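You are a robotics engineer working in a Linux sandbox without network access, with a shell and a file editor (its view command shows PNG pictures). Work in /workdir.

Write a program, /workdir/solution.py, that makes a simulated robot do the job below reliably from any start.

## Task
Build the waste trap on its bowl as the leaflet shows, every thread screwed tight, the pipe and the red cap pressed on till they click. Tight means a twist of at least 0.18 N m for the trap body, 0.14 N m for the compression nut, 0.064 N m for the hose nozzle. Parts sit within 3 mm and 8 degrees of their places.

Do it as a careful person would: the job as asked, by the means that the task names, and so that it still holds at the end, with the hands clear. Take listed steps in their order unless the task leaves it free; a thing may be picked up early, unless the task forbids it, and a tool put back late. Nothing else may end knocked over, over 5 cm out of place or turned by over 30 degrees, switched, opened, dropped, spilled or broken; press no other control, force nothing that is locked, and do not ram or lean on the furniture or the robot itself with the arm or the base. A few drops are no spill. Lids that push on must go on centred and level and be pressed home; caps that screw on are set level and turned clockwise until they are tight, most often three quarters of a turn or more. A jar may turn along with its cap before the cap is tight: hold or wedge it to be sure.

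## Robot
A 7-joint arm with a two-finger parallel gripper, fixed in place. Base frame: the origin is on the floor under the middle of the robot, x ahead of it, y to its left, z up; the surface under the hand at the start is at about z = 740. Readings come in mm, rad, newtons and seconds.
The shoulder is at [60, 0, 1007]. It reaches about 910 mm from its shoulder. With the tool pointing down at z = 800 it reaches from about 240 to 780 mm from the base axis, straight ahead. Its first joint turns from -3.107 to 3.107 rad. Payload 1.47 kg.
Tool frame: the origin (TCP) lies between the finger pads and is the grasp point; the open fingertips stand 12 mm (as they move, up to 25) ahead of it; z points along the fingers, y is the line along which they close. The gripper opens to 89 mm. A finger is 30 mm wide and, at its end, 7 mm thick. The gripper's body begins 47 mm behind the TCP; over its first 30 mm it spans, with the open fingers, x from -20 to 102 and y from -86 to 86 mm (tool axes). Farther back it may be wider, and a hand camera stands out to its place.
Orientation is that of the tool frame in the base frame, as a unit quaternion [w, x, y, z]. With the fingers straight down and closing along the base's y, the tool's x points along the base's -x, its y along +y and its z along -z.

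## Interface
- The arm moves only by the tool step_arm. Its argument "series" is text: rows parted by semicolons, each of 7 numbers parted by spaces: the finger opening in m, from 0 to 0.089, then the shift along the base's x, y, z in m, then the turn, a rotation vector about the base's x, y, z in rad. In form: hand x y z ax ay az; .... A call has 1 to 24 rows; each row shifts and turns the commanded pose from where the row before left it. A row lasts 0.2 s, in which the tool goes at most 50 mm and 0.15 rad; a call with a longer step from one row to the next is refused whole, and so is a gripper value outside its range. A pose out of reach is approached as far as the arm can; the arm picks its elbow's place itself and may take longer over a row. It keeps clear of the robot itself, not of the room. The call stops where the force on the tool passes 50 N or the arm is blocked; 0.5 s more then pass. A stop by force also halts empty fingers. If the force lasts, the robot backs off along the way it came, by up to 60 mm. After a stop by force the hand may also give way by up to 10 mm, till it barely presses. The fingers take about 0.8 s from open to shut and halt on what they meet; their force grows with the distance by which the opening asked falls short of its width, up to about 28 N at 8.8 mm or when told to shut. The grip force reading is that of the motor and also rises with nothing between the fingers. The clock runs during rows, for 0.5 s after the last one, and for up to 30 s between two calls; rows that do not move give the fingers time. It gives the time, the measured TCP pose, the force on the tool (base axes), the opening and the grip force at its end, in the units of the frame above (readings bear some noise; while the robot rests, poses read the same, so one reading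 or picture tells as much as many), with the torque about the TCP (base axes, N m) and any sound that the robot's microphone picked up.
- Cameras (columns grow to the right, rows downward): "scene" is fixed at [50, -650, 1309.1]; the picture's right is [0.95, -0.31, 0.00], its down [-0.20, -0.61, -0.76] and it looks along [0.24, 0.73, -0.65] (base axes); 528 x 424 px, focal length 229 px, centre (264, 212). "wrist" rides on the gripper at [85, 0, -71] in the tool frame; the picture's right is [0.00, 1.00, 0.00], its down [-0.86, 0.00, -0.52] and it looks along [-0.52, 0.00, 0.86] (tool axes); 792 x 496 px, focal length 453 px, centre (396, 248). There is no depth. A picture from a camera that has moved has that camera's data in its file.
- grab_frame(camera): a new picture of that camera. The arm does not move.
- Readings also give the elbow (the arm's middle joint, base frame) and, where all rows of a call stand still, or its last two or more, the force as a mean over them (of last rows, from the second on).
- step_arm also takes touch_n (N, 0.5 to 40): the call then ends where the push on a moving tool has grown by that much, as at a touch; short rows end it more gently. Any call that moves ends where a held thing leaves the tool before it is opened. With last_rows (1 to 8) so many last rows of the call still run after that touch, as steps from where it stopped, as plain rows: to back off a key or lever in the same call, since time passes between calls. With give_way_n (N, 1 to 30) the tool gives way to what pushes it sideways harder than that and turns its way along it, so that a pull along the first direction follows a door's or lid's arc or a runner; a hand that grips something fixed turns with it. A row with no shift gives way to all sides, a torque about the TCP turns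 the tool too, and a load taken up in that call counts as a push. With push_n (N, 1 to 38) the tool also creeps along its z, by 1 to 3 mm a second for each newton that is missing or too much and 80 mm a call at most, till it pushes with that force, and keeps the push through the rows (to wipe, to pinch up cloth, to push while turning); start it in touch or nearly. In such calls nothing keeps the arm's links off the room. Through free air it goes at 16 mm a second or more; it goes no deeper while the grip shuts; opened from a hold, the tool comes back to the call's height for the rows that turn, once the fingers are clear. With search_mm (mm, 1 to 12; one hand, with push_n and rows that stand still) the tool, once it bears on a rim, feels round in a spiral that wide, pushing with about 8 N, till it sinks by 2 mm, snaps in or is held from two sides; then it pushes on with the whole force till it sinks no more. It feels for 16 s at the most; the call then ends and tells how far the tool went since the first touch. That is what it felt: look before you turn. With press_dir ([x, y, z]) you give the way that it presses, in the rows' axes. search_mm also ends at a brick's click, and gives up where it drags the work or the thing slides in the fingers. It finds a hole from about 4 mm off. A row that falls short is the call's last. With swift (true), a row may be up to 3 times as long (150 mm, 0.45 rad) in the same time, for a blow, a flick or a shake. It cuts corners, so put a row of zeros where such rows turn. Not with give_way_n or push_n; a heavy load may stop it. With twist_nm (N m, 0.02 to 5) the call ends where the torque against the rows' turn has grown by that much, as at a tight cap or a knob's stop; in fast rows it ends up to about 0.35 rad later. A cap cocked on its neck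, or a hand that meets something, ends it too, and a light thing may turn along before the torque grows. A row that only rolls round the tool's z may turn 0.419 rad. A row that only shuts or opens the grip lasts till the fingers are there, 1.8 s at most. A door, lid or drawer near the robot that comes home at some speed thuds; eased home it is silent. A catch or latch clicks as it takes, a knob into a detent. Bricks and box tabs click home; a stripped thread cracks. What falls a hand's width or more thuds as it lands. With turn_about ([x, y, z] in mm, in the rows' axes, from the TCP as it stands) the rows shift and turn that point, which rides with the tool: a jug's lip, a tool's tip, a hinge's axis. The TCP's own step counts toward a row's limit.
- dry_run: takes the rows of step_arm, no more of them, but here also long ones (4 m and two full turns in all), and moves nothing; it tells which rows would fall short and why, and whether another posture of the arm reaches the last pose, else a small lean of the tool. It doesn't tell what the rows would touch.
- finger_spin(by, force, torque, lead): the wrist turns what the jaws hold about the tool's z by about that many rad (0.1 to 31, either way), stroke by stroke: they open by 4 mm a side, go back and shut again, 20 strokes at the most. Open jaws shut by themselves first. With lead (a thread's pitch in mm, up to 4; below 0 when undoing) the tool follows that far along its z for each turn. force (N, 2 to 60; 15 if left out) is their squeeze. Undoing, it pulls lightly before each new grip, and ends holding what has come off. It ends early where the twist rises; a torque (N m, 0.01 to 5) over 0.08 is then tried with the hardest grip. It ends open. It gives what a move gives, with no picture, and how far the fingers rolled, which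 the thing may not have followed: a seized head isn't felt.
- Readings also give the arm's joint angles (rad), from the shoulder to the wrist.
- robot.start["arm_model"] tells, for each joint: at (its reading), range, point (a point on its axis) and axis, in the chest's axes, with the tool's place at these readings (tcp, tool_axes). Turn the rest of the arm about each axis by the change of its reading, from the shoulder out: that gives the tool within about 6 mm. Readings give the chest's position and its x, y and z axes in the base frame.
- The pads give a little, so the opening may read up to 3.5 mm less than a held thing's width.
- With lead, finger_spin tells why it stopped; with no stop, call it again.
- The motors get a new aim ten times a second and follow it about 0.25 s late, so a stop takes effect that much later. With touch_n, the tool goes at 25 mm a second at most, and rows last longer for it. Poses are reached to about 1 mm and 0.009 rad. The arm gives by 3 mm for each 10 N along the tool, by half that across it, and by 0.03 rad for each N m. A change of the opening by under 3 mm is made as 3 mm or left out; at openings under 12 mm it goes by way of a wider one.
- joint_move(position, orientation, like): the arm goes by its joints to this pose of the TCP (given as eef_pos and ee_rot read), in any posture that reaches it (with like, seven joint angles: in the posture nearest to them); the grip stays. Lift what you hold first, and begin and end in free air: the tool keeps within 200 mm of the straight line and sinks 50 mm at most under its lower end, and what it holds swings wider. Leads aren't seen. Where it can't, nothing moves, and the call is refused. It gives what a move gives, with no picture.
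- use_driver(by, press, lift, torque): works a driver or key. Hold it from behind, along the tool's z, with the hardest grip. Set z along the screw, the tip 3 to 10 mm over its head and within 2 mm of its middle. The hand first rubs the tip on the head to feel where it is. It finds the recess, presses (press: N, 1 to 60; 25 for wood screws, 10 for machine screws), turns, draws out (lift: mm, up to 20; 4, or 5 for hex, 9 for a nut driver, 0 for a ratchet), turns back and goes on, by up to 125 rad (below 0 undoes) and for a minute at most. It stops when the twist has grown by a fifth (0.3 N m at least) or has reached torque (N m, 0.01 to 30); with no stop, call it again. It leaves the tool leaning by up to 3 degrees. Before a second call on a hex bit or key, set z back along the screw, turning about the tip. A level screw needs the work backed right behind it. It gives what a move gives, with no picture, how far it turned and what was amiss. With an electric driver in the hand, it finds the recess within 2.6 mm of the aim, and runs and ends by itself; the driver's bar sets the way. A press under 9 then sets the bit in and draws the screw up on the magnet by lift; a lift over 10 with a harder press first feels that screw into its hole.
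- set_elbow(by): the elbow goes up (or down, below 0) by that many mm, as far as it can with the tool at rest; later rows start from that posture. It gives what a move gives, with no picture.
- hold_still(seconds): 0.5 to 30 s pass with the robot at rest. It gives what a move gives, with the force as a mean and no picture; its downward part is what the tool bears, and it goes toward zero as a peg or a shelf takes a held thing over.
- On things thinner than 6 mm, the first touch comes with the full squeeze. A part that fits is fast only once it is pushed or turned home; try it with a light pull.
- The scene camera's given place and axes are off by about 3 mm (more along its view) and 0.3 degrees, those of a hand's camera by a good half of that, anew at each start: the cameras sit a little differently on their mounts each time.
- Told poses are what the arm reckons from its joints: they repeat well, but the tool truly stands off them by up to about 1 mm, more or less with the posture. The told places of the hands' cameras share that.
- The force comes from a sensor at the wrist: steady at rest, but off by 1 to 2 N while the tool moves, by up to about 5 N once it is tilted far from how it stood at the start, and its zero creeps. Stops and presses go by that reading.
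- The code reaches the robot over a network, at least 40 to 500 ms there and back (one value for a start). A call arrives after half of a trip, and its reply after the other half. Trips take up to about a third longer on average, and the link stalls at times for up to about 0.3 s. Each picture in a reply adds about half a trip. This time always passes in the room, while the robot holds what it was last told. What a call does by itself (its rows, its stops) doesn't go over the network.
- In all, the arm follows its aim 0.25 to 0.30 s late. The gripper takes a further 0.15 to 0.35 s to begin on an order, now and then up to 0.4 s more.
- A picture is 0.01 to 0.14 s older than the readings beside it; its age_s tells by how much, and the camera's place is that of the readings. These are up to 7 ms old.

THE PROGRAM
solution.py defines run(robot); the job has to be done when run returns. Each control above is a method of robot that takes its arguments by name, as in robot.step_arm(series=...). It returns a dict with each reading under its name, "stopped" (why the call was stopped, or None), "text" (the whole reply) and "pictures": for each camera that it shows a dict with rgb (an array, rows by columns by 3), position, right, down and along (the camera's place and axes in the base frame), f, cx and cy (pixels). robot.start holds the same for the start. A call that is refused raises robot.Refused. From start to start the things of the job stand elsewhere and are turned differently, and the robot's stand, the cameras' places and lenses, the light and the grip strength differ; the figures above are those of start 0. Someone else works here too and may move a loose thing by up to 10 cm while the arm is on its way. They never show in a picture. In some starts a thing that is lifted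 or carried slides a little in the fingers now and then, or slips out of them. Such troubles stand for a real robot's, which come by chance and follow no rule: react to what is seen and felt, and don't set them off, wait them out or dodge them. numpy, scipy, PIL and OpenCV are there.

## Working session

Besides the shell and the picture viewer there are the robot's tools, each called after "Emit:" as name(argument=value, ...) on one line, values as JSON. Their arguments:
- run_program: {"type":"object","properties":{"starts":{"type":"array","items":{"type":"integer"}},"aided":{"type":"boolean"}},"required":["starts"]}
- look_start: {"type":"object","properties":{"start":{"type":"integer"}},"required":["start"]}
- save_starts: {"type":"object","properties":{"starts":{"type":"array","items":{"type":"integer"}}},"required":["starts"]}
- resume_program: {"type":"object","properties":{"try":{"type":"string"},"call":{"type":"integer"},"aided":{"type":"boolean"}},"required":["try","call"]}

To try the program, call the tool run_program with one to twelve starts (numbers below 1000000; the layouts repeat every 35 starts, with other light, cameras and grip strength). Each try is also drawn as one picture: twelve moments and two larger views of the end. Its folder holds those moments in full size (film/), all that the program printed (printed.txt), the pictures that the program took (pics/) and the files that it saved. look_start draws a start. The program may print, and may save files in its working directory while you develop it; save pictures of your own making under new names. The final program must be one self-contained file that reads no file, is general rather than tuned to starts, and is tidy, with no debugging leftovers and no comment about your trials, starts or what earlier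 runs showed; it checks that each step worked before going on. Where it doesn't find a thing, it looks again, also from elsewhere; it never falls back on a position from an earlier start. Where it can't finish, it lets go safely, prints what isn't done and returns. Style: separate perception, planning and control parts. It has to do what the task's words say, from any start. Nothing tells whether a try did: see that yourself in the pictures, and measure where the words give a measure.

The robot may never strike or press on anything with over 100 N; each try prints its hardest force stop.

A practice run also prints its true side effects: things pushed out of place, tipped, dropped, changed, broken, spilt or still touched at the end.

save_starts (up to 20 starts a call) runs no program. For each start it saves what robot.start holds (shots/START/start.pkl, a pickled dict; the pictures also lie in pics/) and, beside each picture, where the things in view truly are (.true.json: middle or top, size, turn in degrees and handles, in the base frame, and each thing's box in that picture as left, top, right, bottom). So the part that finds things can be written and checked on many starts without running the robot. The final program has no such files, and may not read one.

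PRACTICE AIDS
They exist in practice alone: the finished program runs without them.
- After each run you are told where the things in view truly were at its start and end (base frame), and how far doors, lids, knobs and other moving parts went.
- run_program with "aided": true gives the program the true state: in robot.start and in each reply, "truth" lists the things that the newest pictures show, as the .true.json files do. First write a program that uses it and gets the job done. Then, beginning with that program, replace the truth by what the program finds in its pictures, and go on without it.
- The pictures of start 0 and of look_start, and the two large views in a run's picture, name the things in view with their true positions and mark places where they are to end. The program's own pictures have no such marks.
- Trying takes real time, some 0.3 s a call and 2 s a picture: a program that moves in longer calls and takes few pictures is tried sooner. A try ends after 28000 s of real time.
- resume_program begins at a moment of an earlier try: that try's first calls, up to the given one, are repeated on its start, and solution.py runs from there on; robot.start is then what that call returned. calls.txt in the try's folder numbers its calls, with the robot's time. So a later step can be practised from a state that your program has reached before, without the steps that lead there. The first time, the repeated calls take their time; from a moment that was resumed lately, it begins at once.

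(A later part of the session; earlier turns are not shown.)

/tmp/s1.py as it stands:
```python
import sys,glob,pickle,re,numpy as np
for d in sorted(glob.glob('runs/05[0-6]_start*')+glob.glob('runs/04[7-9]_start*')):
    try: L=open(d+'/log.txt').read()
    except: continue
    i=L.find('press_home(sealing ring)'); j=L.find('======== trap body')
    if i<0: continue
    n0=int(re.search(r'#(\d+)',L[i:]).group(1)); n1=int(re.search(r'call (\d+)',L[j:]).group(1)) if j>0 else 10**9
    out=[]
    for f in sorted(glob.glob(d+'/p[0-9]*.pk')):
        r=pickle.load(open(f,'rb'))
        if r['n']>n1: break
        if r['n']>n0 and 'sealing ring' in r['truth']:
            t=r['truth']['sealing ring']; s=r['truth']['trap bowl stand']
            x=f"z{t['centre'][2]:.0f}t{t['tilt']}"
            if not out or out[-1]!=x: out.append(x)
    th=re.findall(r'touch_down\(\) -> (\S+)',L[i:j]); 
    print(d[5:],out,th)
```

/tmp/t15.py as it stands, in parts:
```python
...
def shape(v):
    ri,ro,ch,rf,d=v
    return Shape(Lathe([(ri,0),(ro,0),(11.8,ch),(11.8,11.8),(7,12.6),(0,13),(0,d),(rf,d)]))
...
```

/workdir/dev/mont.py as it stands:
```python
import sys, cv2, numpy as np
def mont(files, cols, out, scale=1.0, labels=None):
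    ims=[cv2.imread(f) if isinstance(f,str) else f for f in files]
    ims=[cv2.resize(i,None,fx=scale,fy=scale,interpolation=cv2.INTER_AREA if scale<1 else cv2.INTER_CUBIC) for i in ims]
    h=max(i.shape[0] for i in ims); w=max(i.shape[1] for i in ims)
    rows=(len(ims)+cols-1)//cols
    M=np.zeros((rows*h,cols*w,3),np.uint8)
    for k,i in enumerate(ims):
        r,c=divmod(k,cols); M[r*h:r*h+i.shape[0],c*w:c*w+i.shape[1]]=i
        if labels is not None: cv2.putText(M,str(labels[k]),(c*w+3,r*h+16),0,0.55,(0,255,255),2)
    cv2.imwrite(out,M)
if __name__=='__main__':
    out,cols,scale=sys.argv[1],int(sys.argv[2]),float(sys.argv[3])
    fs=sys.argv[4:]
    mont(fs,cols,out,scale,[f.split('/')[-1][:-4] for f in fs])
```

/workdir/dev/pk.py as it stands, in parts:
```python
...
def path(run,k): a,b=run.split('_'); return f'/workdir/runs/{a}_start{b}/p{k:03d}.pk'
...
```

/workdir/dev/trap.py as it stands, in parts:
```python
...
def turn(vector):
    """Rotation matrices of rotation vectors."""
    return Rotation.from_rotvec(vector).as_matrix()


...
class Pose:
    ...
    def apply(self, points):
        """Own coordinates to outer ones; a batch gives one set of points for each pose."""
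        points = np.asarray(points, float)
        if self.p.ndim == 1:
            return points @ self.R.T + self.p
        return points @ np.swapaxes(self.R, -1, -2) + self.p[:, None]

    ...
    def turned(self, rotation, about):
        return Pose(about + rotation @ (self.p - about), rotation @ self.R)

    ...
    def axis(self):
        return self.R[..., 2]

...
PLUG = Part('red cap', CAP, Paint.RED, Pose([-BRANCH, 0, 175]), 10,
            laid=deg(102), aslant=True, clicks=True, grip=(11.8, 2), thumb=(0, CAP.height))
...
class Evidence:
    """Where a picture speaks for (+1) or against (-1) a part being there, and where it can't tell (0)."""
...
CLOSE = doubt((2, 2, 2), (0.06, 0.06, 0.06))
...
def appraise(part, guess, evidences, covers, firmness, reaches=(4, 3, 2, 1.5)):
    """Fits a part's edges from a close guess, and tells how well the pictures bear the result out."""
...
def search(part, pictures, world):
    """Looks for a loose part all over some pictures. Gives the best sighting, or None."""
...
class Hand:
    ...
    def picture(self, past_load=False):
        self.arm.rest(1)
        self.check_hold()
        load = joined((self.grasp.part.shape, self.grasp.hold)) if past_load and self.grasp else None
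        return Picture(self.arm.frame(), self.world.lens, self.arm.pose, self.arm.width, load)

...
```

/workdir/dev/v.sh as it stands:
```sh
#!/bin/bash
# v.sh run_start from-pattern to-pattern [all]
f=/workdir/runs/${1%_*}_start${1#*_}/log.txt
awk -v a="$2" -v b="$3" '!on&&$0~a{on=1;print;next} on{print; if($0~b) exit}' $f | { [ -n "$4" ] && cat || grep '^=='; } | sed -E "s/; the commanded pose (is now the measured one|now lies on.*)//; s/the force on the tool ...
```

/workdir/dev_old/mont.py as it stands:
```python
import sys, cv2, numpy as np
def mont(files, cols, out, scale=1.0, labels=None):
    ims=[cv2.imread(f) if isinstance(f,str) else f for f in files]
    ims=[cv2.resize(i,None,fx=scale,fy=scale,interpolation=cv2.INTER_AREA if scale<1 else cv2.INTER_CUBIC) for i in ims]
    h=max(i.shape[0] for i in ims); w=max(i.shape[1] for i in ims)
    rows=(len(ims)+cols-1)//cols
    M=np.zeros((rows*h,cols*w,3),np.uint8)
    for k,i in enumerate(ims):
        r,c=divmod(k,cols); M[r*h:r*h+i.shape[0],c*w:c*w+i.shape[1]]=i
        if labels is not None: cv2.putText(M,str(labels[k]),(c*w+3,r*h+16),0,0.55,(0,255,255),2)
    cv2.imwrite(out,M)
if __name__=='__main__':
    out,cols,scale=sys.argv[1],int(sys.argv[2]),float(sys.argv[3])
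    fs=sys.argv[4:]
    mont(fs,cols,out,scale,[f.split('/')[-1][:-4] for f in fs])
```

```bash
cd /workdir; python3 dev/sum.py 066; sed -i "s#runs/05\[0-6\]_start\*')+glob.glob('runs/04\[7-9\]_start\*')#runs/066_start*')#" /tmp/s1.py; python3 /tmp/s1.py
```

```text
141 |ring sv h [57:it has left the finger] h |body h +++ |comp h |nut put h +++ STAND |pipe put h *snap P30 |nozz h +++ |cap h *snap P25 |flat sv h END t=1362 cpu=149
144 |ring sv h |body put h +++ |comp h |nut put h +++ |pipe h rg *snap P22 |nozz h +++ |cap h *snap P15 |flat h END t=1113 cpu=137
147 |ring sv h [57:it has left the finger] h |body h +++ |comp h |nut h +++ |pipe h HIGH *snap P21 |nozz h +++ |cap h *snap P18 |flat h END t=1193 cpu=136
158 |ring sv h |body h +++ |comp h |nut h -+++ |pipe h *snap P27 |nozz put h h rg +++ |cap h *snap P20 |flat h END t=1166 cpu=145
159 |ring sv h |body put h +++ |comp h |nut h +++ |pipe h [303:it has left the finger] h rg rg *snap P24 |nozz h rg +++ |cap [527:the fingers missed it] h *snap P19 |flat sv h END t=1350 cpu=153
160 |ring sv h |body h +++ |comp h |nut h +++ |pipe h *snap P16 |nozz h rg +++ |cap [420:the fingers missed it] h *snap P25 |flat h END t=1308 cpu=122
162 |ring sv h |body h +++ |comp h !182 |nut h !237 -+++ |pipe [266:the fingers missed it] h rg *snap P17 |nozz h +++ |cap put put h *snap P22 |flat h END t=1258 cpu=139
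163 |ring sv h P14 |body put [153:the fingers missed it] h +++ |comp h |nut put h +++ |pipe h *snap P22 |nozz h +++ |cap put [521:it has left the finger] put put put put put [676:it has left the finger] put put [732:it has left the finger] h *snap P23 |flat h END t=1679 cpu=158
164 |ring sv h |body h +++ |comp h |nut h + -+ |pipe h *snap P29 |nozz h +++ |cap [400:the fingers missed it] h *snap P11 |flat h END t=1194 cpu=126
165 |ring sv h |body h +++ rg put h +++ |comp h [274:it has left the finger] h |nut put h +++ STAND |pipe h *snap P21 |nozz h +++ |cap h *snap P18 |flat h END t=1441 cpu=139
173 |ring sv h |body h +++ |comp h |nut put h +++ |pipe h *snap P26 |nozz h +++ |cap h *snap P12 |flat h END t=1168 cpu=137
174 |ring sv h |body h +++ |comp h |nut h -+++ |pipe h [278:the trap is out of rea] put h *snap P28 |nozz h +++ |cap h *snap P20 |flat h END t=1153 cpu=134
066_start141 ['z804t175', 'z788t180'] ['-0.255', '-0.797']
066_start144 ['z788t0'] ['0.15', '-0.392']
066_start147 ['z794t13', 'z788t0'] ['0.355', '-0.0874']
066_start158 ['z788t0'] ['0.288', '-0.354']
066_start159 ['z788t0'] ['0.0169', '-0.525']
066_start160 ['z788t0'] ['0.0774', '-0.365']
066_start162 ['z788t0'] ['0.388', '-0.0543']
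066_start163 ['z796t13', 'z788t0'] ['2.5', '12']
066_start164 ['z788t0'] ['0.000789', '-0.641']
066_start165 ['z795t14', 'z788t0'] ['0.16', '-0.282']
066_start173 ['z788t0'] ['0.425', '-0.117']
066_start174 ['z788t0'] ['None', '-0.683']
```

```bash
cd /workdir; for s in 159 160 164; do echo == $s; W=190 dev/v.sh 066_$s "===== red cap" "SETBACK" 1 | grep -v "joint p\|w=88.[789]" | tail -12;  W=190 dev/v.sh 066_$s "fingers missed it" "lift\|hover" | grep "search\|recheck\|read_hold" | head -3; done
```

```text
== 159
= transfer() -> T(G(w24/38 <[-4.5 0. 26.5] t180.0 y51.0>) rest None) 
= pick(G(w24/38 <[-4.5 0. 26.5] t180.0 y51.0>)) #517 t=1109
#518 step_1 p=[548.7 -119.8 913.5] tl=9.0 j7=1.16 F=[0.3 0.3 -0.5] w=37.4/38 ff=0.0 
#520 step_1 p=[574.1 -100.2 829.1] tl=0.1 j7=-0.78 F=[0.2 0.2 -0.5] w=37.4/38 ff=0.0 
= recheck(red cap pic81) -> <[569.9 -102.4 752.1] t0.0 y-17.3> mid[569.9 -102.4 758.6] true@0:[570.0, -102.0, 758.0] t0 y144.0 z[752.0, 765.0]
#522 step_9 tn6 p=[573.9 -99.6 789. ] tl=0.1 j7=-0.77 F=[0.3 0.1 -0.5] w=37.4/38 ff=0.0 
#523 step_5 tn4 p=[573.7 -99.7 779.2] tl=0.1 j7=-0.77 F=[0.3 0.4 -0.2] w=37.4/38 ff=0.1 
#524 step_1 p=[573.6 -99.7 779.2] tl=0.1 j7=-0.77 F=[0.3 0.3 -0.2] w=0.0/0 ff=22.5 
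#525 step_1 p=[573.6 -99.7 779.2] tl=0.1 j7=-0.77 F=[0.3 0.3 -0.2] w=37.8/38 ff=0.0 
#526 step_4 p=[574.1 -100.5 791. ] tl=0.1 j7=-0.77 F=[0.4 0.3 -0.4] w=37.8/38 ff=0.0 
#527 step_2 p=[573.6 -99.9 828.8] tl=0.1 j7=-0.77 F=[0.4 0.4 -0.5] w=37.8/38 ff=0.0 
= close_on SETBACK the fingers missed it
= search(red cap [pic82 pic83]) -> S(<[615.9 -124.5 751.8] t0.0 y-1.6> o0.98 s0.75 m1.45) mid[615.9 -124.5 758.3] true@0:[616.0, -124.0, 758.0] t0 y145.0 z[752.0, 765.0]
= recheck(red cap pic84) -> <[615.6 -124.5 751.8] t0.0 y-1.6> mid[615.6 -124.5 758.3] true@0:[616.0, -124.0, 758.0] t0 y145.0 z[752.0, 765.0]
= read_hold() -> <[0. 0.1 27.5] t179.9 y-11.2> true@0:[616.0, -125.0, 783.0] t0 y145.0 z[777.0, 790.0]
== 160
= transfer() -> T(G(w24/38 <[6. 0. 26.5] t180.0 y61.9>) rest None) 
= pick(G(w24/38 <[6. 0. 26.5] t180.0 y61.9>)) #410 t=1058
#411 step_1 p=[523.1 127.1 913.1] tl=9.3 j7=1.16 F=[0.2 -0.1 -0.1] w=37.6/38 ff=0.1 
#413 step_1 p=[529.1 156.7 828.8] tl=0.1 j7=1.04 F=[0.2 -0.6 0.1] w=37.2/38 ff=0.1 
= recheck(red cap pic64) -> <[533.6 152.7 751.8] t0.0 y-104.1> mid[533.6 152.7 758.3] true@0:[533.0, 152.0, 758.0] t0 y73.0 z[752.0, 765.0]
#415 step_9 tn6 p=[529.7 156.9 788.4] tl=0.2 j7=1.06 F=[0.4 -0.3 0.1] w=37.2/38 ff=0.0 
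#416 step_6 tn4 p=[529.4 156.4 778. ] tl=0.1 j7=1.06 F=[0.3 -0.2 -0.2] w=37.2/38 ff=0.1 
#417 step_1 p=[529.3 156.4 778. ] tl=0.1 j7=1.06 F=[0.2 -0.2 -0.2] w=0.0/0 ff=20.2 
#418 step_1 p=[529.3 156.4 778. ] tl=0.1 j7=1.06 F=[0.2 -0.2 -0.1] w=38.0/38 ff=0.1 
#419 step_3 p=[529.1 156.7 790.5] tl=0.1 j7=1.06 F=[0.1 -0.3 0.1] w=38.0/38 ff=0.1 
#420 step_2 p=[528.8 156.4 828.9] tl=0.1 j7=1.06 F=[0.2 -0.1 -0.3] w=38.0/38 ff=0.1 
= close_on SETBACK the fingers missed it
= search(red cap [pic65 pic66]) -> S(<[602. 152.2 752.3] t0.0 y2.4> o0.99 s0.74 m1.45) mid[602. 152.2 758.8] true@0:[602.0, 152.0, 758.0] t0 y74.0 z[752.0, 765.0]
= search(red cap [pic67 pic68]) -> S(<[601.9 152.3 752.1] t0.0 y2.2> o0.99 s0.75 m1.47) mid[601.9 152.3 758.6] true@0:[602.0, 152.0, 758.0] t0 y74.0 z[752.0, 765.0]
= recheck(red cap pic69) -> <[601.9 152.2 751.9] t0.0 y2.2> mid[601.9 152.2 758.4] true@0:[602.0, 152.0, 758.0] t0 y74.0 z[752.0, 765.0]
== 164
= transfer() -> T(G(w24/38 <[7.5 0. 26.5] t180.0 y119.5>) rest None) 
= pick(G(w24/38 <[7.5 0. 26.5] t180.0 y119.5>)) #388 t=974
#389 step_1 p=[506. 379.6 904.8] tl=16.4 j7=-0.84 F=[0.5 -0.4 -0.1] w=37.6/38 ff=0.0 
#393 step_1 p=[553.8 341.5 828.8] tl=0.1 j7=-1.05 F=[0.5 -0.6 0.1] w=37.6/38 ff=0.1 
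= recheck(red cap pic62) -> <[553.4 348.7 752. ] t0.0 y-24.3> mid[553.4 348.7 758.5] true@0:[554.0, 349.0, 758.0] t0 y65.0 z[752.0, 765.0]
#395 step_9 tn6 p=[554.3 341.1 788.7] tl=0.1 j7=-1.05 F=[1. -0.1 0.4] w=37.6/38 ff=0.0 
#396 step_5 tn4 p=[554.5 341.1 778.5] tl=0.1 j7=-1.05 F=[0.4 -1. 0.1] w=37.6/38 ff=0.0 
#397 step_1 p=[554.4 341.1 778.5] tl=0.1 j7=-1.05 F=[0.5 -0.8 0.1] w=0.0/0 ff=20.0 
#398 step_1 p=[554.4 341. 778.5] tl=0.1 j7=-1.05 F=[0.5 -0.8 0.1] w=38.0/38 ff=0.1 
#399 step_4 p=[554. 341. 790.7] tl=0.1 j7=-1.05 F=[0.1 -0.2 0.3] w=38.0/38 ff=0.0 
#400 step_2 p=[553.9 341.2 828.1] tl=0.1 j7=-1.05 F=[0.7 -0.9 -0.4] w=38.0/38 ff=0.0 
= close_on SETBACK the fingers missed it
= search(red cap [pic63 pic64]) -> S(<[516.5 282.6 752.2] t0.0 y-154.7> o0.98 s0.55 m1.33) mid[516.5 282.6 758.7] true@0:[517.0, 284.0, 758.0] t0 y66.0 z[752.0, 765.0]
= search(red cap [pic65 pic66]) -> S(<[516.3 282.9 752. ] t0.0 y-154.8> o0.99 s0.66 m1.42) mid[516.3 282.9 758.5] true@0:[517.0, 284.0, 758.0] t0 y66.0 z[752.0, 765.0]
= recheck(red cap pic67) -> <[516.2 283.1 751.8] t0.0 y-154.8> mid[516.2 283.1 758.3] true@0:[517.0, 284.0, 758.0] t0 y66.0 z[752.0, 765.0]awk: warning: escape sequence `\|' treated as plain `|'
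awk: warning: escape sequence `\|' treated as plain `|'
awk: warning: escape sequence `\|' treated as plain `|'
```

```bash
cd /workdir; W=230 dev/v.sh 066_163 "===== red cap" "===== flat" | grep -v "carry\|find_loose\|recover\|track_stand" | cut -c1-215 | head -90
```

```text
= ======== red cap call 498 cpu 128
= search(red cap [pic75 pic76]) -> S(<[618.9 441.8 753.5] t180.0 y-129.6> o0.97 s0.52 m1.40) mid[618.9 441.8 747. ] true@0:[618.0, 442.0, 746.0] t180 y-36.0 z[740.0, 753.0]
= transfer() -> T(G(w24/38 <[-5.5 0. 19. ] t58.0 y-174.5>) rest <[568.3 292.1 766. ] t102.0 y-173.7>) 
= pick(G(w24/38 <[-5.5 0. 19. ] t58.0 y-174.5>)) #505 t=1099
= recheck(red cap pic77) -> <[618. 442.4 754.6] t179.2 y-129.6> mid[618.1 442.3 748.1] true@0:[618.0, 442.0, 746.0] t180 y-36.0 z[740.0, 753.0]
= close_on() -> None 
= read_hold() -> <[-6.8 0.1 18.7] t57.2 y-174.8> true@0:[618.0, 442.0, 771.0] t180 y-36.0 z[764.0, 777.0]
= put_down(<[568.3 292.1 766. ] t102.0 y-173.7>) #518 t=1121
= put_down SETBACK it has left the fingers
= search(red cap [pic79 pic80]) -> S(<[568.7 306.1 765.2] t180.0 y35.5> o0.99 s0.69 m1.59) mid[568.7 306.1 758.7] true@0:[568.0, 306.0, 758.0] t180 y-49.0 z[752.0, 765.0]
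= transfer() -> T(G(w24/38 <[-5.5 0. 19. ] t58.0 y-8.3>) rest <[568.3 292.1 766. ] t102.0 y40.4>) 
= pick(G(w24/38 <[-5.5 0. 19. ] t58.0 y-8.3>)) #532 t=1151
= recheck(red cap pic81) -> <[568.3 306.7 765.6] t179.5 y35.5> mid[568.3 306.7 759.1] true@0:[568.0, 306.0, 758.0] t180 y-49.0 z[752.0, 765.0]
= close_on() -> None 
= read_hold() -> <[-5. 0.4 18.6] t57.7 y-8.4> true@0:[568.0, 307.0, 783.0] t180 y-48.0 z[776.0, 789.0]
= put_down(<[568.3 292.1 766. ] t102.0 y40.4>) #544 t=1172
= read_hold() -> <[-5.5 -0. 18.3] t58.3 y-8.5> true@0:[561.0, 291.0, 795.0] t102 y-69.0 z[780.0, 810.0]
= touch_down() -> -9.67 
= search(red cap [pic84 pic85]) -> S(<[561.9 289.4 764.4] t89.7 y-69.4> o0.93 s0.70 m1.25) mid[568. 291.6 764.5] true@0:[566.0, 291.0, 764.0] t90 y-71.0 z[750.0, 778.0]
= transfer() -> T(G(w24/38 <[-11.5 -0. 24.2] t110.0 y37.3>) rest <[678.5 43.1 740. ] t0.0 y65.4>) 
= pick(G(w24/38 <[-11.5 -0. 24.2] t110.0 y37.3>)) #562 t=1203
= recheck(red cap pic86) -> <[561.9 289. 764. ] t89.8 y-69.8> mid[568. 291.2 764. ] true@0:[566.0, 291.0, 764.0] t90 y-71.0 z[750.0, 778.0]
= close_on() -> None 
= read_hold() -> <[-12.2 0. 23.8] t108.7 y38.6> true@0:[566.0, 291.0, 789.0] t89 y-71.0 z[775.0, 803.0]
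= put_down(<[678.5 43.1 740. ] t0.0 y65.4>) #574 t=1221
= read_hold() -> <[-11.4 0. 23.9] t108.9 y38.3> true@0:[679.0, 44.0, 776.0] t179 y2.0 z[769.0, 782.0]
= touch_down() -> -2.6 
= search(red cap [pic89 pic90]) -> S(<[677.3 42.5 753.4] t180.0 y-0.7> o0.98 s0.67 m1.56) mid[677.3 42.5 746.9] true@0:[677.0, 43.0, 746.0] t180 y2.0 z[740.0, 753.0]
= transfer() -> T(G(w24/38 <[-5.5 0. 19. ] t58.0 y8.7>) rest <[568.3 292.1 766. ] t102.0 y-1.3>) 
= pick(G(w24/38 <[-5.5 0. 19. ] t58.0 y8.7>)) #595 t=1263
= recheck(red cap pic91) -> <[676.8 43.5 754.4] t179.6 y-0.7> mid[676.8 43.4 747.9] true@0:[677.0, 43.0, 746.0] t180 y2.0 z[740.0, 753.0]
= close_on() -> None 
= read_hold() -> <[-5.6 -0. 19.8] t57.4 y8.7> true@0:[677.0, 43.0, 771.0] t180 y2.0 z[765.0, 778.0]
= put_down(<[568.3 292.1 766. ] t102.0 y-1.3>) #607 t=1282
= read_hold() -> <[-8. -0. 20.2] t53.8 y7.8> true@0:[561.0, 290.0, 796.0] t103 y-18.0 z[781.0, 811.0]
= touch_down() -> -9.59 
= search(red cap [pic94 pic95]) -> S(<[561.6 288.8 763.9] t89.4 y-68.2> o0.93 s0.68 m1.24) mid[567.7 291. 764. ] true@0:[566.0, 291.0, 764.0] t90 y-70.0 z[750.0, 778.0]
= transfer() -> T(G(w24/38 <[-11.5 0. 24.2] t110.0 y39.5>) rest <[678.5 43.1 740. ] t0.0 y64.3>) 
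= pick(G(w24/38 <[-11.5 0. 24.2] t110.0 y39.5>)) #625 t=1319
= recheck(red cap pic96) -> <[561.4 288.8 763.9] t89.6 y-68.5> mid[567.5 291. 763.9] true@0:[566.0, 291.0, 764.0] t90 y-70.0 z[750.0, 778.0]
= close_on() -> None 
= read_hold() -> <[-11.6 -0. 24.5] t109.2 y40.9> true@0:[566.0, 291.0, 789.0] t90 y-71.0 z[775.0, 803.0]
= put_down(<[678.5 43.1 740. ] t0.0 y64.3>) #637 t=1338
= read_hold() -> <[-11.3 -0.2 24.1] t105.4 y47.0> true@0:[678.0, 43.0, 776.0] t176 y66.0 z[768.0, 783.0]
= touch_down() -> 4.02 
= search(red cap [pic99 pic100]) -> S(<[673.6 36. 753.5] t180.0 y52.5> o0.97 s0.67 m1.56) mid[673.6 36. 747. ] true@0:[673.0, 36.0, 746.0] t180 y67.0 z[740.0, 753.0]
= transfer() -> T(G(w24/38 <[-5.5 0. 19. ] t58.0 y-65.4>) rest <[568.3 292.1 765.7] t102.0 y99.8>) 
= pick(G(w24/38 <[-5.5 0. 19. ] t58.0 y-65.4>)) #661 t=1382
= recheck(red cap pic101) -> <[673. 36.8 754.3] t179.7 y52.5> mid[673. 36.7 747.8] true@0:[673.0, 36.0, 746.0] t180 y67.0 z[740.0, 753.0]
= close_on() -> None 
= read_hold() -> <[-5.9 -0.2 19.8] t57.3 y-64.8> true@0:[673.0, 36.0, 772.0] t180 y67.0 z[765.0, 778.0]
= put_down(<[568.3 292.1 765.7] t102.0 y99.8>) #673 t=1402
= put_down SETBACK it has left the fingers
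= search(red cap [pic103 pic104]) -> S(<[589.7 236.7 765.1] t180.0 y51.0> o0.98 s0.70 m1.59) mid[589.7 236.7 758.6] true@0:[589.0, 237.0, 758.0] t180 y88.0 z[752.0, 765.0]
= transfer() -> T(G(w24/38 <[-5.5 0. 19. ] t58.0 y-59.5>) rest <[568.3 292.1 765.9] t102.0 y97.0>) 
= pick(G(w24/38 <[-5.5 0. 19. ] t58.0 y-59.5>)) #687 t=1429
= recheck(red cap pic105) -> <[589.4 237.3 765.4] t179.7 y51.0> mid[589.5 237.3 758.9] true@0:[589.0, 237.0, 758.0] t180 y88.0 z[752.0, 765.0]
= close_on() -> None 
= read_hold() -> <[-5.1 -0.1 18. ] t57.6 y-59.0> true@0:[589.0, 237.0, 783.0] t180 y88.0 z[777.0, 790.0]
= put_down(<[568.3 292.1 765.9] t102.0 y97.0>) #700 t=1449
= read_hold() -> <[-5.9 0. 18.2] t58.3 y-59.6> true@0:[562.0, 290.0, 794.0] t102 y107.0 z[780.0, 809.0]
= touch_down() -> -9.47 
= search(red cap [pic108 pic109]) -> S(<[560.3 290.8 763.9] t89.4 y-68.5> o0.94 s0.71 m1.26) mid[566.4 293. 763.9] true@0:[565.0, 293.0, 764.0] t90 y109.0 z[749.0, 779.0]
= transfer() -> T(G(w24/38 <[-11.5 0. 24.2] t110.0 y41.5>) rest <[678.5 43.1 740. ] t0.0 y63.2>) 
= pick(G(w24/38 <[-11.5 0. 24.2] t110.0 y41.5>)) #718 t=1480
= recheck(red cap pic110) -> <[560. 290.8 763.9] t89.6 y-69.0> mid[566.1 293. 763.9] true@0:[565.0, 293.0, 764.0] t90 y109.0 z[749.0, 779.0]
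= close_on() -> None 
= read_hold() -> <[-11.4 -0.2 23.7] t108.9 y43.2> true@0:[565.0, 293.0, 789.0] t89 y109.0 z[774.0, 804.0]
= put_down(<[678.5 43.1 740. ] t0.0 y63.2>) #730 t=1498
= put_down SETBACK it has left the fingers
= search(red cap [pic112 pic113]) -> S(<[592.9 291. 752.2] t0.0 y0.4> o0.95 s0.79 m1.45) mid[592.9 291. 758.7] true@0:[592.0, 291.0, 758.0] t0 y141.0 z[752.0, 765.0]
= transfer() -> T(G(w24/38 <[6. -0. 26.5] t180.0 y103.3>) rest None) 
= pick(G(w24/38 <[6. -0. 26.5] t180.0 y103.3>)) #743 t=1515
= recheck(red cap pic114) -> <[592.9 290.9 752.3] t0.0 y0.4> mid[592.9 290.9 758.8] true@0:[592.0, 291.0, 758.0] t0 y141.0 z[752.0, 765.0]
= close_on() -> None 
= read_hold() -> <[6.3 0.2 26. ] t179.8 y103.2> true@0:[592.0, 291.0, 783.0] t0 y141.0 z[777.0, 790.0]
= set_on() #755 t=1534
= hover() #755 t=1534
= read_hold() -> <[6.9 -0.1 25.4] t179.2 y103.5> true@0:[461.0, 448.0, 954.0] t0 y82.0 z[947.0, 960.0]
= hover -> <[461.1 447.4 915.5] t0.0 y-58.6> 
= touch_down() -> -8.34 
= press() -> 0 
= press_home(red cap) #763 t=1559
= touch_down() -> 1.34 
= HEARD ['heard: snap'] #784
= press() -> 23.3 
= thumb(red cap 46) -> [23.3 -0.264] 
= inspect(red cap) #787 t=1588
= read_on_trap() -> S(<[461.3 447.1 915.8] t1.4 y-163.6> o0.63 s0.72 m0.92) mid[461.3 447.2 922.3] true@0:[461.0, 447.0, 921.0] t0 y83.0 z[915.0, 928.0]
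= inspect -> <[461.3 447.1 915.8] t1.4 y-163.6> 
```

```bash
cd /workdir; W=210 dev/v.sh 066_162 "^#174 " "^#186 " 1; echo; W=210 dev/v.sh 066_162 "^#233 " "^#240 " 1; grep -n "leant\|stops so far" runs/066_start162/log.txt | cut -c1-300 | head
```

```text
#174 step_3 p=[344.8 324.8 912.9] tl=9.6 j7=-0.19 F=[-0.3 -0.1 -0.1] w=3.6/4 ff=0.0 
#175 step_1 p=[346.4 323.1 925. ] tl=9.6 j7=-0.18 F=[0. 0.3 -0.2] w=3.6/4 ff=0.0 
= press_home(washer) #175 t=406
#176 step_1 p=[346.5 323.1 925.3] tl=9.5 j7=-0.18 F=[-0.4 0.3 -0.2] w=39.6/40 ff=0.1 
#177 joint p=[353.8 321.1 917.2] tl=0.1 j7=0.06 F=[-0.4 0.1 0. ] w=39.6/40 ff=0.0 
#178 step_1 p=[353.9 321. 917.4] tl=0.1 j7=0.06 F=[-0.4 0.1 -0. ] w=39.6/40 ff=0.1 
= track_stand() -> True <[354.2 320.6 740. ] t0.0 y-85.5>true@0:[354.0, 321.0, 770.0] t0 y-86.0 z[740.0, 801.0]
#180 step_9 tn4 p=[354. 321.1 892.7] tl=0.1 j7=0.05 F=[-0.3 -0.1 0. ] w=39.6/40 ff=0.0 
#181 step_11 tn2 p=[354.4 321.2 887.4] tl=0.1 j7=0.05 F=[-0.2 -0.2 -0.5] w=39.6/40 ff=0.1 ['row 8: touch']
= touch_down() -> 0.0613 
#182 step_4 p=[354.4 321. 887.6] tl=0.1 j7=0.04 F=[-0.5 -0.7 0.5] w=39.6/40 ff=0.1 ['stops so far: 1, the hardest at 50 N', 'row 1: the force on the tool passed its limit at 50 N (the ']
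#183 step_1 p=[354.1 321.3 905.2] tl=0.3 j7=0.05 F=[-0.4 0.4 -0.4] w=39.6/40 ff=0.1 ['stops so far: 1, the hardest at 50 N']
= thumb(washer 12 [0.8 -0.6 0. ]) -> [0 0.0613] 
= inspect(washer) #183 t=417
#184 step_1 p=[354.2 321.5 905.3] tl=0.1 j7=0.05 F=[-0.2 0.4 -0.4] w=88.7/89 ff=0.1 ['stops so far: 1, the hardest at 50 N']
#185 joint p=[371.8 339.9 975.3] tl=10.9 j7=-0.00 F=[-0.1 -0.1 -0.3] w=88.7/89 ff=0.0 ['stops so far: 1, the hardest at 50 N']
#186 step_1 p=[372. 340.2 976.5] tl=10.9 j7=-0.00 F=[-0.2 -0.4 -0.1] w=88.7/89 ff=0.0 ['stops so far: 1, the hardest at 50 N']

#233 step_15 p=[354. 320.8 874.5] tl=0.2 j7=-2.90 F=[-0.5 0.1 -0.6] w=66.0/66 ff=0.1 ['stops so far: 1, the hardest at 50 N']
#234 step_1 p=[354.3 320.6 874.8] tl=0.3 j7=-2.90 F=[-0.4 -0.2 -0.6] w=56.4/0 ff=27.4 ['stops so far: 1, the hardest at 50 N']
#235 step_24 {'twist_nm': 0.3} p=[353.7 320. 873.2] tl=0.2 j7=0.45 F=[-1.4 -2.8 0.5] w=56.4/0 ff=27.9 ['stops so far: 1, the hardest at 50 N']
#236 step_3 {'twist_nm': 0.3} p=[353.6 320.3 873. ] tl=0.3 j7=0.88 F=[-1.7 -2.7 0.7] w=56.4/0 ff=27.9 ['stops so far: 1, the hardest at 50 N']
#237 finge {'by': 0.6, 'force': 60, 'torque': 0.161, 'lead': 3.0} p=[353.4 320.6 872.7] tl=0.2 j7=1.48 F=[-0.4 0.1 -0.9] w=70.4/0 ff=0.0 ['stops so far: 1, the hardest at 50 N', 'fingers rolled: 0.593', 'stroke
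= spin(0.6 0.161) -> False 
#238 finge {'by': 0.6, 'force': 60, 'torque': 0.161, 'lead': 3.0} p=[353.6 320.7 872.6] tl=0.2 j7=2.05 F=[-0.3 -0. -0.9] w=70.4/70 ff=0.1 ['stops so far: 1, the hardest at 50 N', 'fingers rolled: 0.314', 'strok
= spin(0.6 0.161) -> True 
#239 finge {'by': 0.25, 'force': 60, 'torque': 0.3, 'lead': 3.0} p=[353.4 320.6 873. ] tl=0.3 j7=2.19 F=[-0.4 0.3 -0.9] w=70.4/70 ff=0.1 ['stops so far: 1, the hardest at 50 N', 'fingers rolled: 0.017', 'stroke
= spin(0.25 0.3) -> True 
#240 finge {'by': 0.25, 'force': 60, 'torque': 0.3, 'lead': 3.0} p=[351.1 320.9 872.6] tl=0.5 j7=2.20 F=[-0.7 -0.4 -0.8] w=69.5/70 ff=0.0 ['stops so far: 1, the hardest at 50 N', 'fingers rolled: 0.0', 'strokes
231:#182 step_4  p=[354.4 321.  887.6] tl=0.1 j7=0.04 F=[-0.5 -0.7  0.5] T=[0.1, -0.04, 0.01] w=39.6/40 ff=0.1 ['stops so far: 1, the hardest at 50 N', 'stopped in row 1: the force on the tool passed its limit at 50 N (the ']
232:#183 step_1  p=[354.1 321.3 905.2] tl=0.3 j7=0.05 F=[-0.4  0.4 -0.4] T=[-0.07, -0.04, 0.0] w=39.6/40 ff=0.1 ['stops so far: 1, the hardest at 50 N']
235:#184 step_1  p=[354.2 321.5 905.3] tl=0.1 j7=0.05 F=[-0.2  0.4 -0.4] T=[-0.05, -0.04, 0.01] w=88.7/89 ff=0.1 ['stops so far: 1, the hardest at 50 N']
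236:#185 joint  p=[371.8 339.9 975.3] tl=10.9 j7=-0.00 F=[-0.1 -0.1 -0.3] T=[0.01, 0.03, 0.02] w=88.7/89 ff=0.0 ['stops so far: 1, the hardest at 50 N']
237:#186 step_1  p=[372.  340.2 976.5] tl=10.9 j7=-0.00 F=[-0.2 -0.4 -0.1] T=[0.08, -0.03, 0.01] w=88.7/89 ff=0.0 ['stops so far: 1, the hardest at 50 N']
238:#188 joint  p=[338.8 310.9 977.7] tl=9.2 j7=-1.20 F=[-0.7  0.2  0.1] T=[-0.02, -0.09, -0.01] w=88.7/89 ff=0.1 ['stops so far: 1, the hardest at 50 N']
239:#189 step_1  p=[339.  311.2 977.7] tl=9.0 j7=-1.20 F=[-0.4  0.1 -0.1] T=[-0.02, -0.05, 0.0] w=88.7/89 ff=0.0 ['stops so far: 1, the hardest at 50 N']
245:#191 joint  p=[143.3 679.9 941. ] tl=8.8 j7=-1.19 F=[-0.4  0.1 -0.4] T=[0.0, -0.05, 0.01] w=88.7/89 ff=0.1 ['stops so far: 1, the hardest at 50 N']
246:#192 joint  p=[143.  680.6 915.9] tl=9.1 j7=-1.19 F=[-0.4 -0.3 -0.3] T=[0.06, -0.06, 0.01] w=88.7/89 ff=0.0 ['stops so far: 1, the hardest at 50 N']
247:#193 step_1  p=[143.1 680.5 915.8] tl=9.0 j7=-1.19 F=[-0.2 -0.2 -0.3] T=[0.04, -0.02, 0.01] w=88.7/89 ff=0.0 ['stops so far: 1, the hardest at 50 N']
```

```bash
cd /workdir; cat dev/pk.py; python3 dev/pk.py 2 1 066_163:84 066_163:85 066_163:86 066_163:88; grep -l "hardest at" runs/0[3-6]*/log.txt | while read f; do echo $f $(grep -o "hardest at [0-9]* N" $f | tail -1) $(grep -m1 "passed its limit" $f | cut -c1-60); done
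```

```text
import pickle,cv2,numpy as np,sys,glob
sys.path.insert(0,'/workdir/dev')
from mont import mont
def path(run,k): a,b=run.split('_'); return f'/workdir/runs/{a}_start{b}/p{k:03d}.pk'
def raw(run,k): return pickle.load(open(path(run,k),'rb'))
def img(run,k): return cv2.imdecode(raw(run,k)['png'],1)
def picture(run,k,world=None):
    import trap,wrap as dev
    d=raw(run,k); w=world or trap.World()
    g=None if world else dev.restore(w,d['state'])
    d['rgb']=cv2.imdecode(d['png'],1); p=trap.Picture(d,w.lens,trap.Pose(*d['tool']),d['w']); p.rgb=d['rgb']; p.truth=d['truth']; p.grasp=g
    return p,w
if __name__=='__main__':
    crop=None; args=sys.argv[3:]
    if args[0].startswith('c'): crop=list(map(int,args[0][1:].split(','))); args=args[1:]
    ims=[img(a.split(':')[0],int(a.split(':')[1]))[:,:,::-1] for a in args]
    if crop: ims=[i[crop[1]:crop[3],crop[0]:crop[2]] for i in ims]
    mont([np.ascontiguousarray(i) for i in ims],int(sys.argv[1]),'/workdir/out/m.png',float(sys.argv[2]),args)
runs/030_start16/log.txt hardest at 50 N #212 step_1 p=[564.1 192.6 792.6] tl=12.3 j7=0.11 F=[-0.8 -
runs/030_start28/log.txt hardest at 52 N #443 step_4 p=[454.7 325.4 806.8] tl=2.6 j7=0.01 F=[-0.7 -1
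runs/030_start3/log.txt hardest at 50 N #318 step_1 p=[142.3 603.4 794. ] tl=12.1 j7=0.09 F=[ 0.5 -
runs/030_start6/log.txt hardest at 50 N #190 step_1 p=[673.9 88.9 792.9] tl=12.1 j7=-0.01 F=[-0.4
runs/037_start14/log.txt hardest at 50 N #503 step_1 p=[301.4 327.8 939.3] tl=0.3 j7=-0.12 F=[-0.2 -
runs/066_start162/log.txt hardest at 50 N #182 step_4 p=[354.4 321. 887.6] tl=0.1 j7=0.04 F=[-0.5 -0
```

View /workdir/out/m.png

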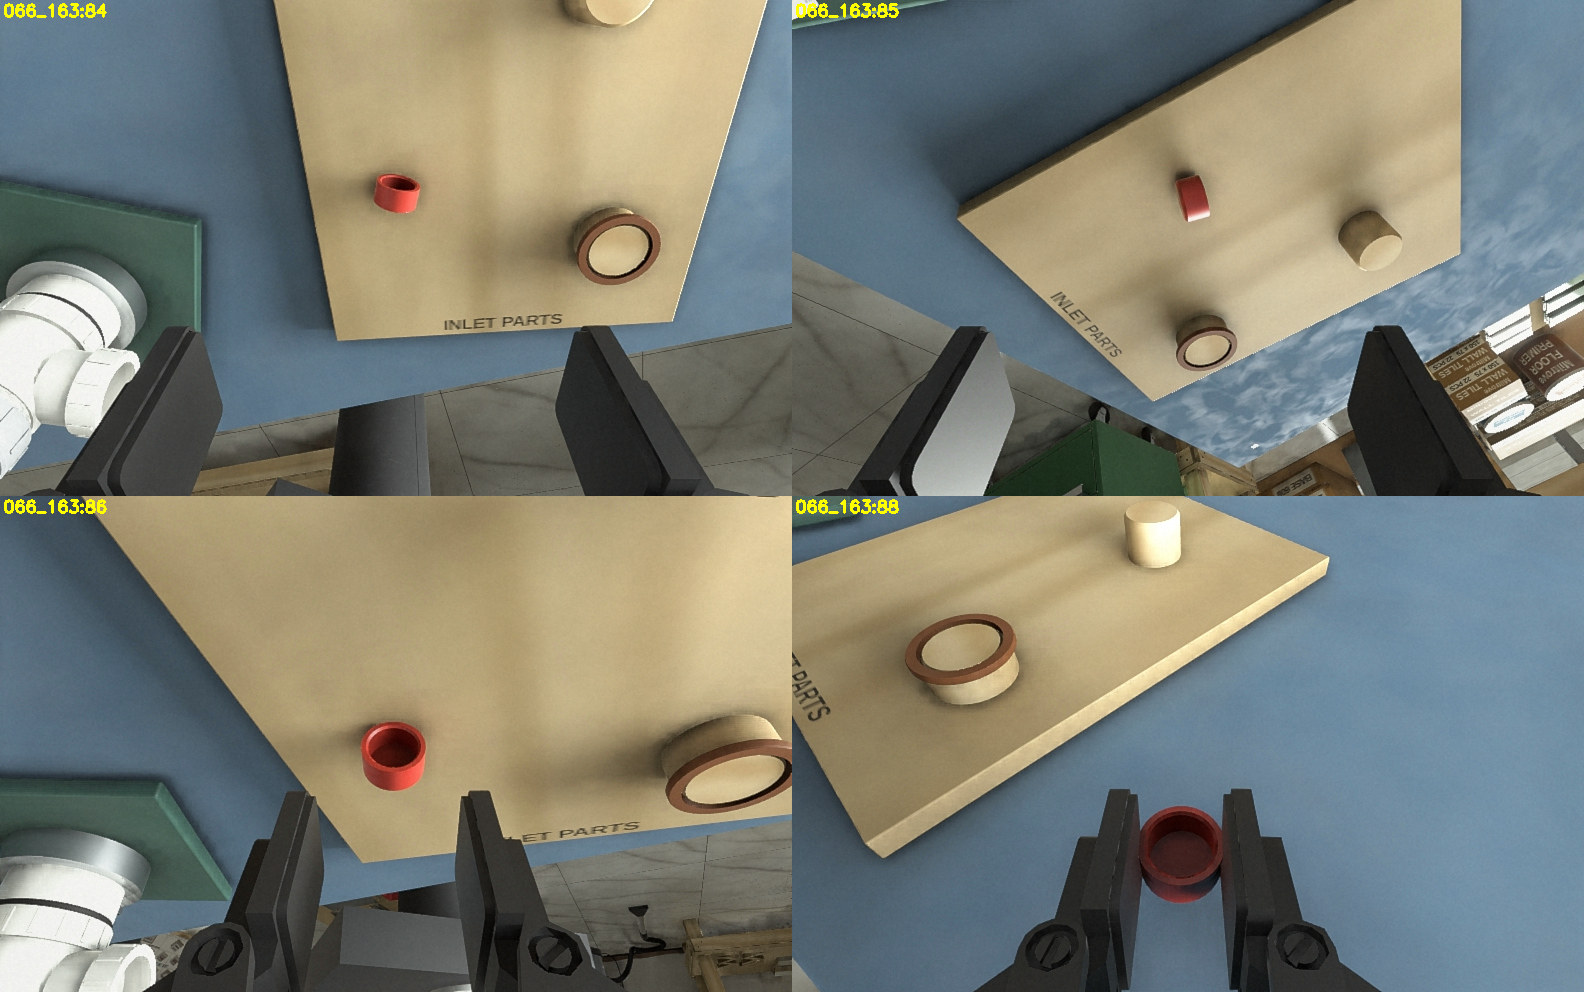

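```bash
cd /workdir; cat > /tmp/c1.py <<'E'
import sys; sys.path.insert(0,'/workdir/dev')
import pk,trap,wrap,numpy as np
from trap import *
run,ks=sys.argv[1],list(map(int,sys.argv[2:]))
p,w=pk.picture(run,ks[0]); pics=[p]+[pk.picture(run,k,w)[0] for k in ks[1:]]
print('last',wrap if 0 else '',w.loose[PLUG].p,w.loose[PLUG].axis)
f=trap.sightings_from
def g(*a):
    r=f(*a)
    print('guesses',[np.round(x.axis,1).tolist() for x in a[1]])
    for s in sorted(r,key=lambda s:-s.merit): print(s.pose.apply(PLUG.shape.middle).round(1),s.pose.axis.round(2),f'o{s.outline:.2f} s{s.sharpness:.2f} m{s.merit:.2f}')
    return r
trap.sightings_from=g
s=trap.search(PLUG,pics,w)
ev=[Evidence(p,PLUG,w) for p in pics]
for flip in (0,1):
    pose=s.pose.turned(turn(flip*np.pi*s.pose.R[:,0]),s.pose.apply(PLUG.shape.middle))
    a=appraise(PLUG,pose,ev,[],CLOSE); print(flip,a.pose.apply(PLUG.shape.middle).round(1),a.pose.axis.round(2),f'o{a.outline:.2f} s{a.sharpness:.2f} m{a.merit:.2f}')
E
python3 /tmp/c1.py 066_163 84 85; python3 /tmp/c1.py 066_163 108 109
```

```text
last  [568.3 292.1 766. ] [-0.9 -0.3 -0.2]
guesses [[-0.9, -0.3, -0.2], [0.4, -0.3, 0.9], [-0.3, -0.4, -0.9], [0.9, 0.3, 0.3], [0.2, 0.4, 0.9], [-0.7, -0.1, 0.7], [-0.4, 0.2, -0.9], [-0.9, -0.4, -0.3], [0.5, 0.0, -0.9], [-0.2, -0.8, -0.5], [-0.2, 0.7, 0.7], [0.3, -0.6, -0.7], [-0.0, -0.5, 0.9]]
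[568.  291.6 764.5] [0.9 0.3 0. ] o0.93 s0.71 m1.26
[567.  291.2 764.3] [-0.9 -0.3 -0. ] o0.93 s0.67 m1.22
[563.9 289.5 758. ] [-0.7 -0.1  0.8] o0.70 s0.42 m0.65
[565.1 290.  758.5] [ 0.6  0.1 -0.8] o0.74 s0.29 m0.64
[565.5 289.6 757.9] [ 0.5 -0.   0.9] o0.67 s0.27 m0.57
[564.5 289.2 758.4] [ 0.1 -0.4  0.9] o0.65 s0.27 m0.56
[565.  289.5 758.1] [-0.2 -0.8 -0.6] o0.72 s0.26 m0.56
[564.3 289.8 757.2] [-0.4  0.1 -0.9] o0.68 s0.25 m0.55
[563.7 289.2 756.6] [-0.2 -0.4 -0.9] o0.67 s0.27 m0.53
[564.2 289.5 757.2] [0.2 0.4 0.9] o0.67 s0.26 m0.53
0 [568.  291.6 764.5] [0.9 0.3 0. ] o0.93 s0.72 m1.25
1 [567.1 291.2 764.4] [-0.9 -0.3 -0. ] o0.93 s0.68 m1.23
last  [568.3 292.1 765.9] [-0.9 -0.3 -0.2]
guesses [[-0.9, -0.3, -0.2], [0.9, 0.3, 0.3], [0.4, -0.3, 0.9], [-0.3, -0.4, -0.9], [-1.0, -0.3, 0.0], [0.2, 0.4, 0.9], [-0.4, 0.2, -0.9], [-0.7, -0.1, 0.7], [0.5, 0.0, -0.9], [-0.2, 0.7, 0.7], [-0.2, -0.8, -0.5], [0.3, -0.6, -0.7], [-0.3, 0.0, 1.0]]
[566.4 293.  764. ] [0.9 0.3 0. ] o0.93 s0.71 m1.26
[565.5 292.7 763.9] [-0.9 -0.3 -0. ] o0.93 s0.66 m1.20
[562.5 291.1 758. ] [-0.6 -0.2  0.8] o0.71 s0.41 m0.66
[563.5 291.6 758.2] [ 0.6  0.2 -0.8] o0.73 s0.30 m0.64
[562.5 291.3 758.3] [-0.4  0.1 -0.9] o0.69 s0.27 m0.63
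[563.4 290.9 755.9] [-0.1  0.1  1. ] o0.65 s0.37 m0.62
[563.1 291.2 758. ] [-0.3 -0.8 -0.5] o0.72 s0.28 m0.60
[563.6 291.3 757.3] [0.1 0.6 0.8] o0.71 s0.27 m0.59
[562.6 290.8 756. ] [-0.3 -0.5 -0.8] o0.70 s0.27 m0.57
[562.9 291.  756.5] [0.3 0.6 0.8] o0.68 s0.27 m0.56
[563.5 291.  756.8] [ 0.3 -0.7 -0.7] o0.68 s0.26 m0.54
[563.5 291.1 757.2] [ 0.4 -0.   0.9] o0.67 s0.25 m0.53
0 [566.4 293.  764. ] [0.9 0.3 0. ] o0.93 s0.70 m1.25
1 [565.6 292.6 763.9] [-0.9 -0.4 -0. ] o0.93 s0.67 m1.20
```

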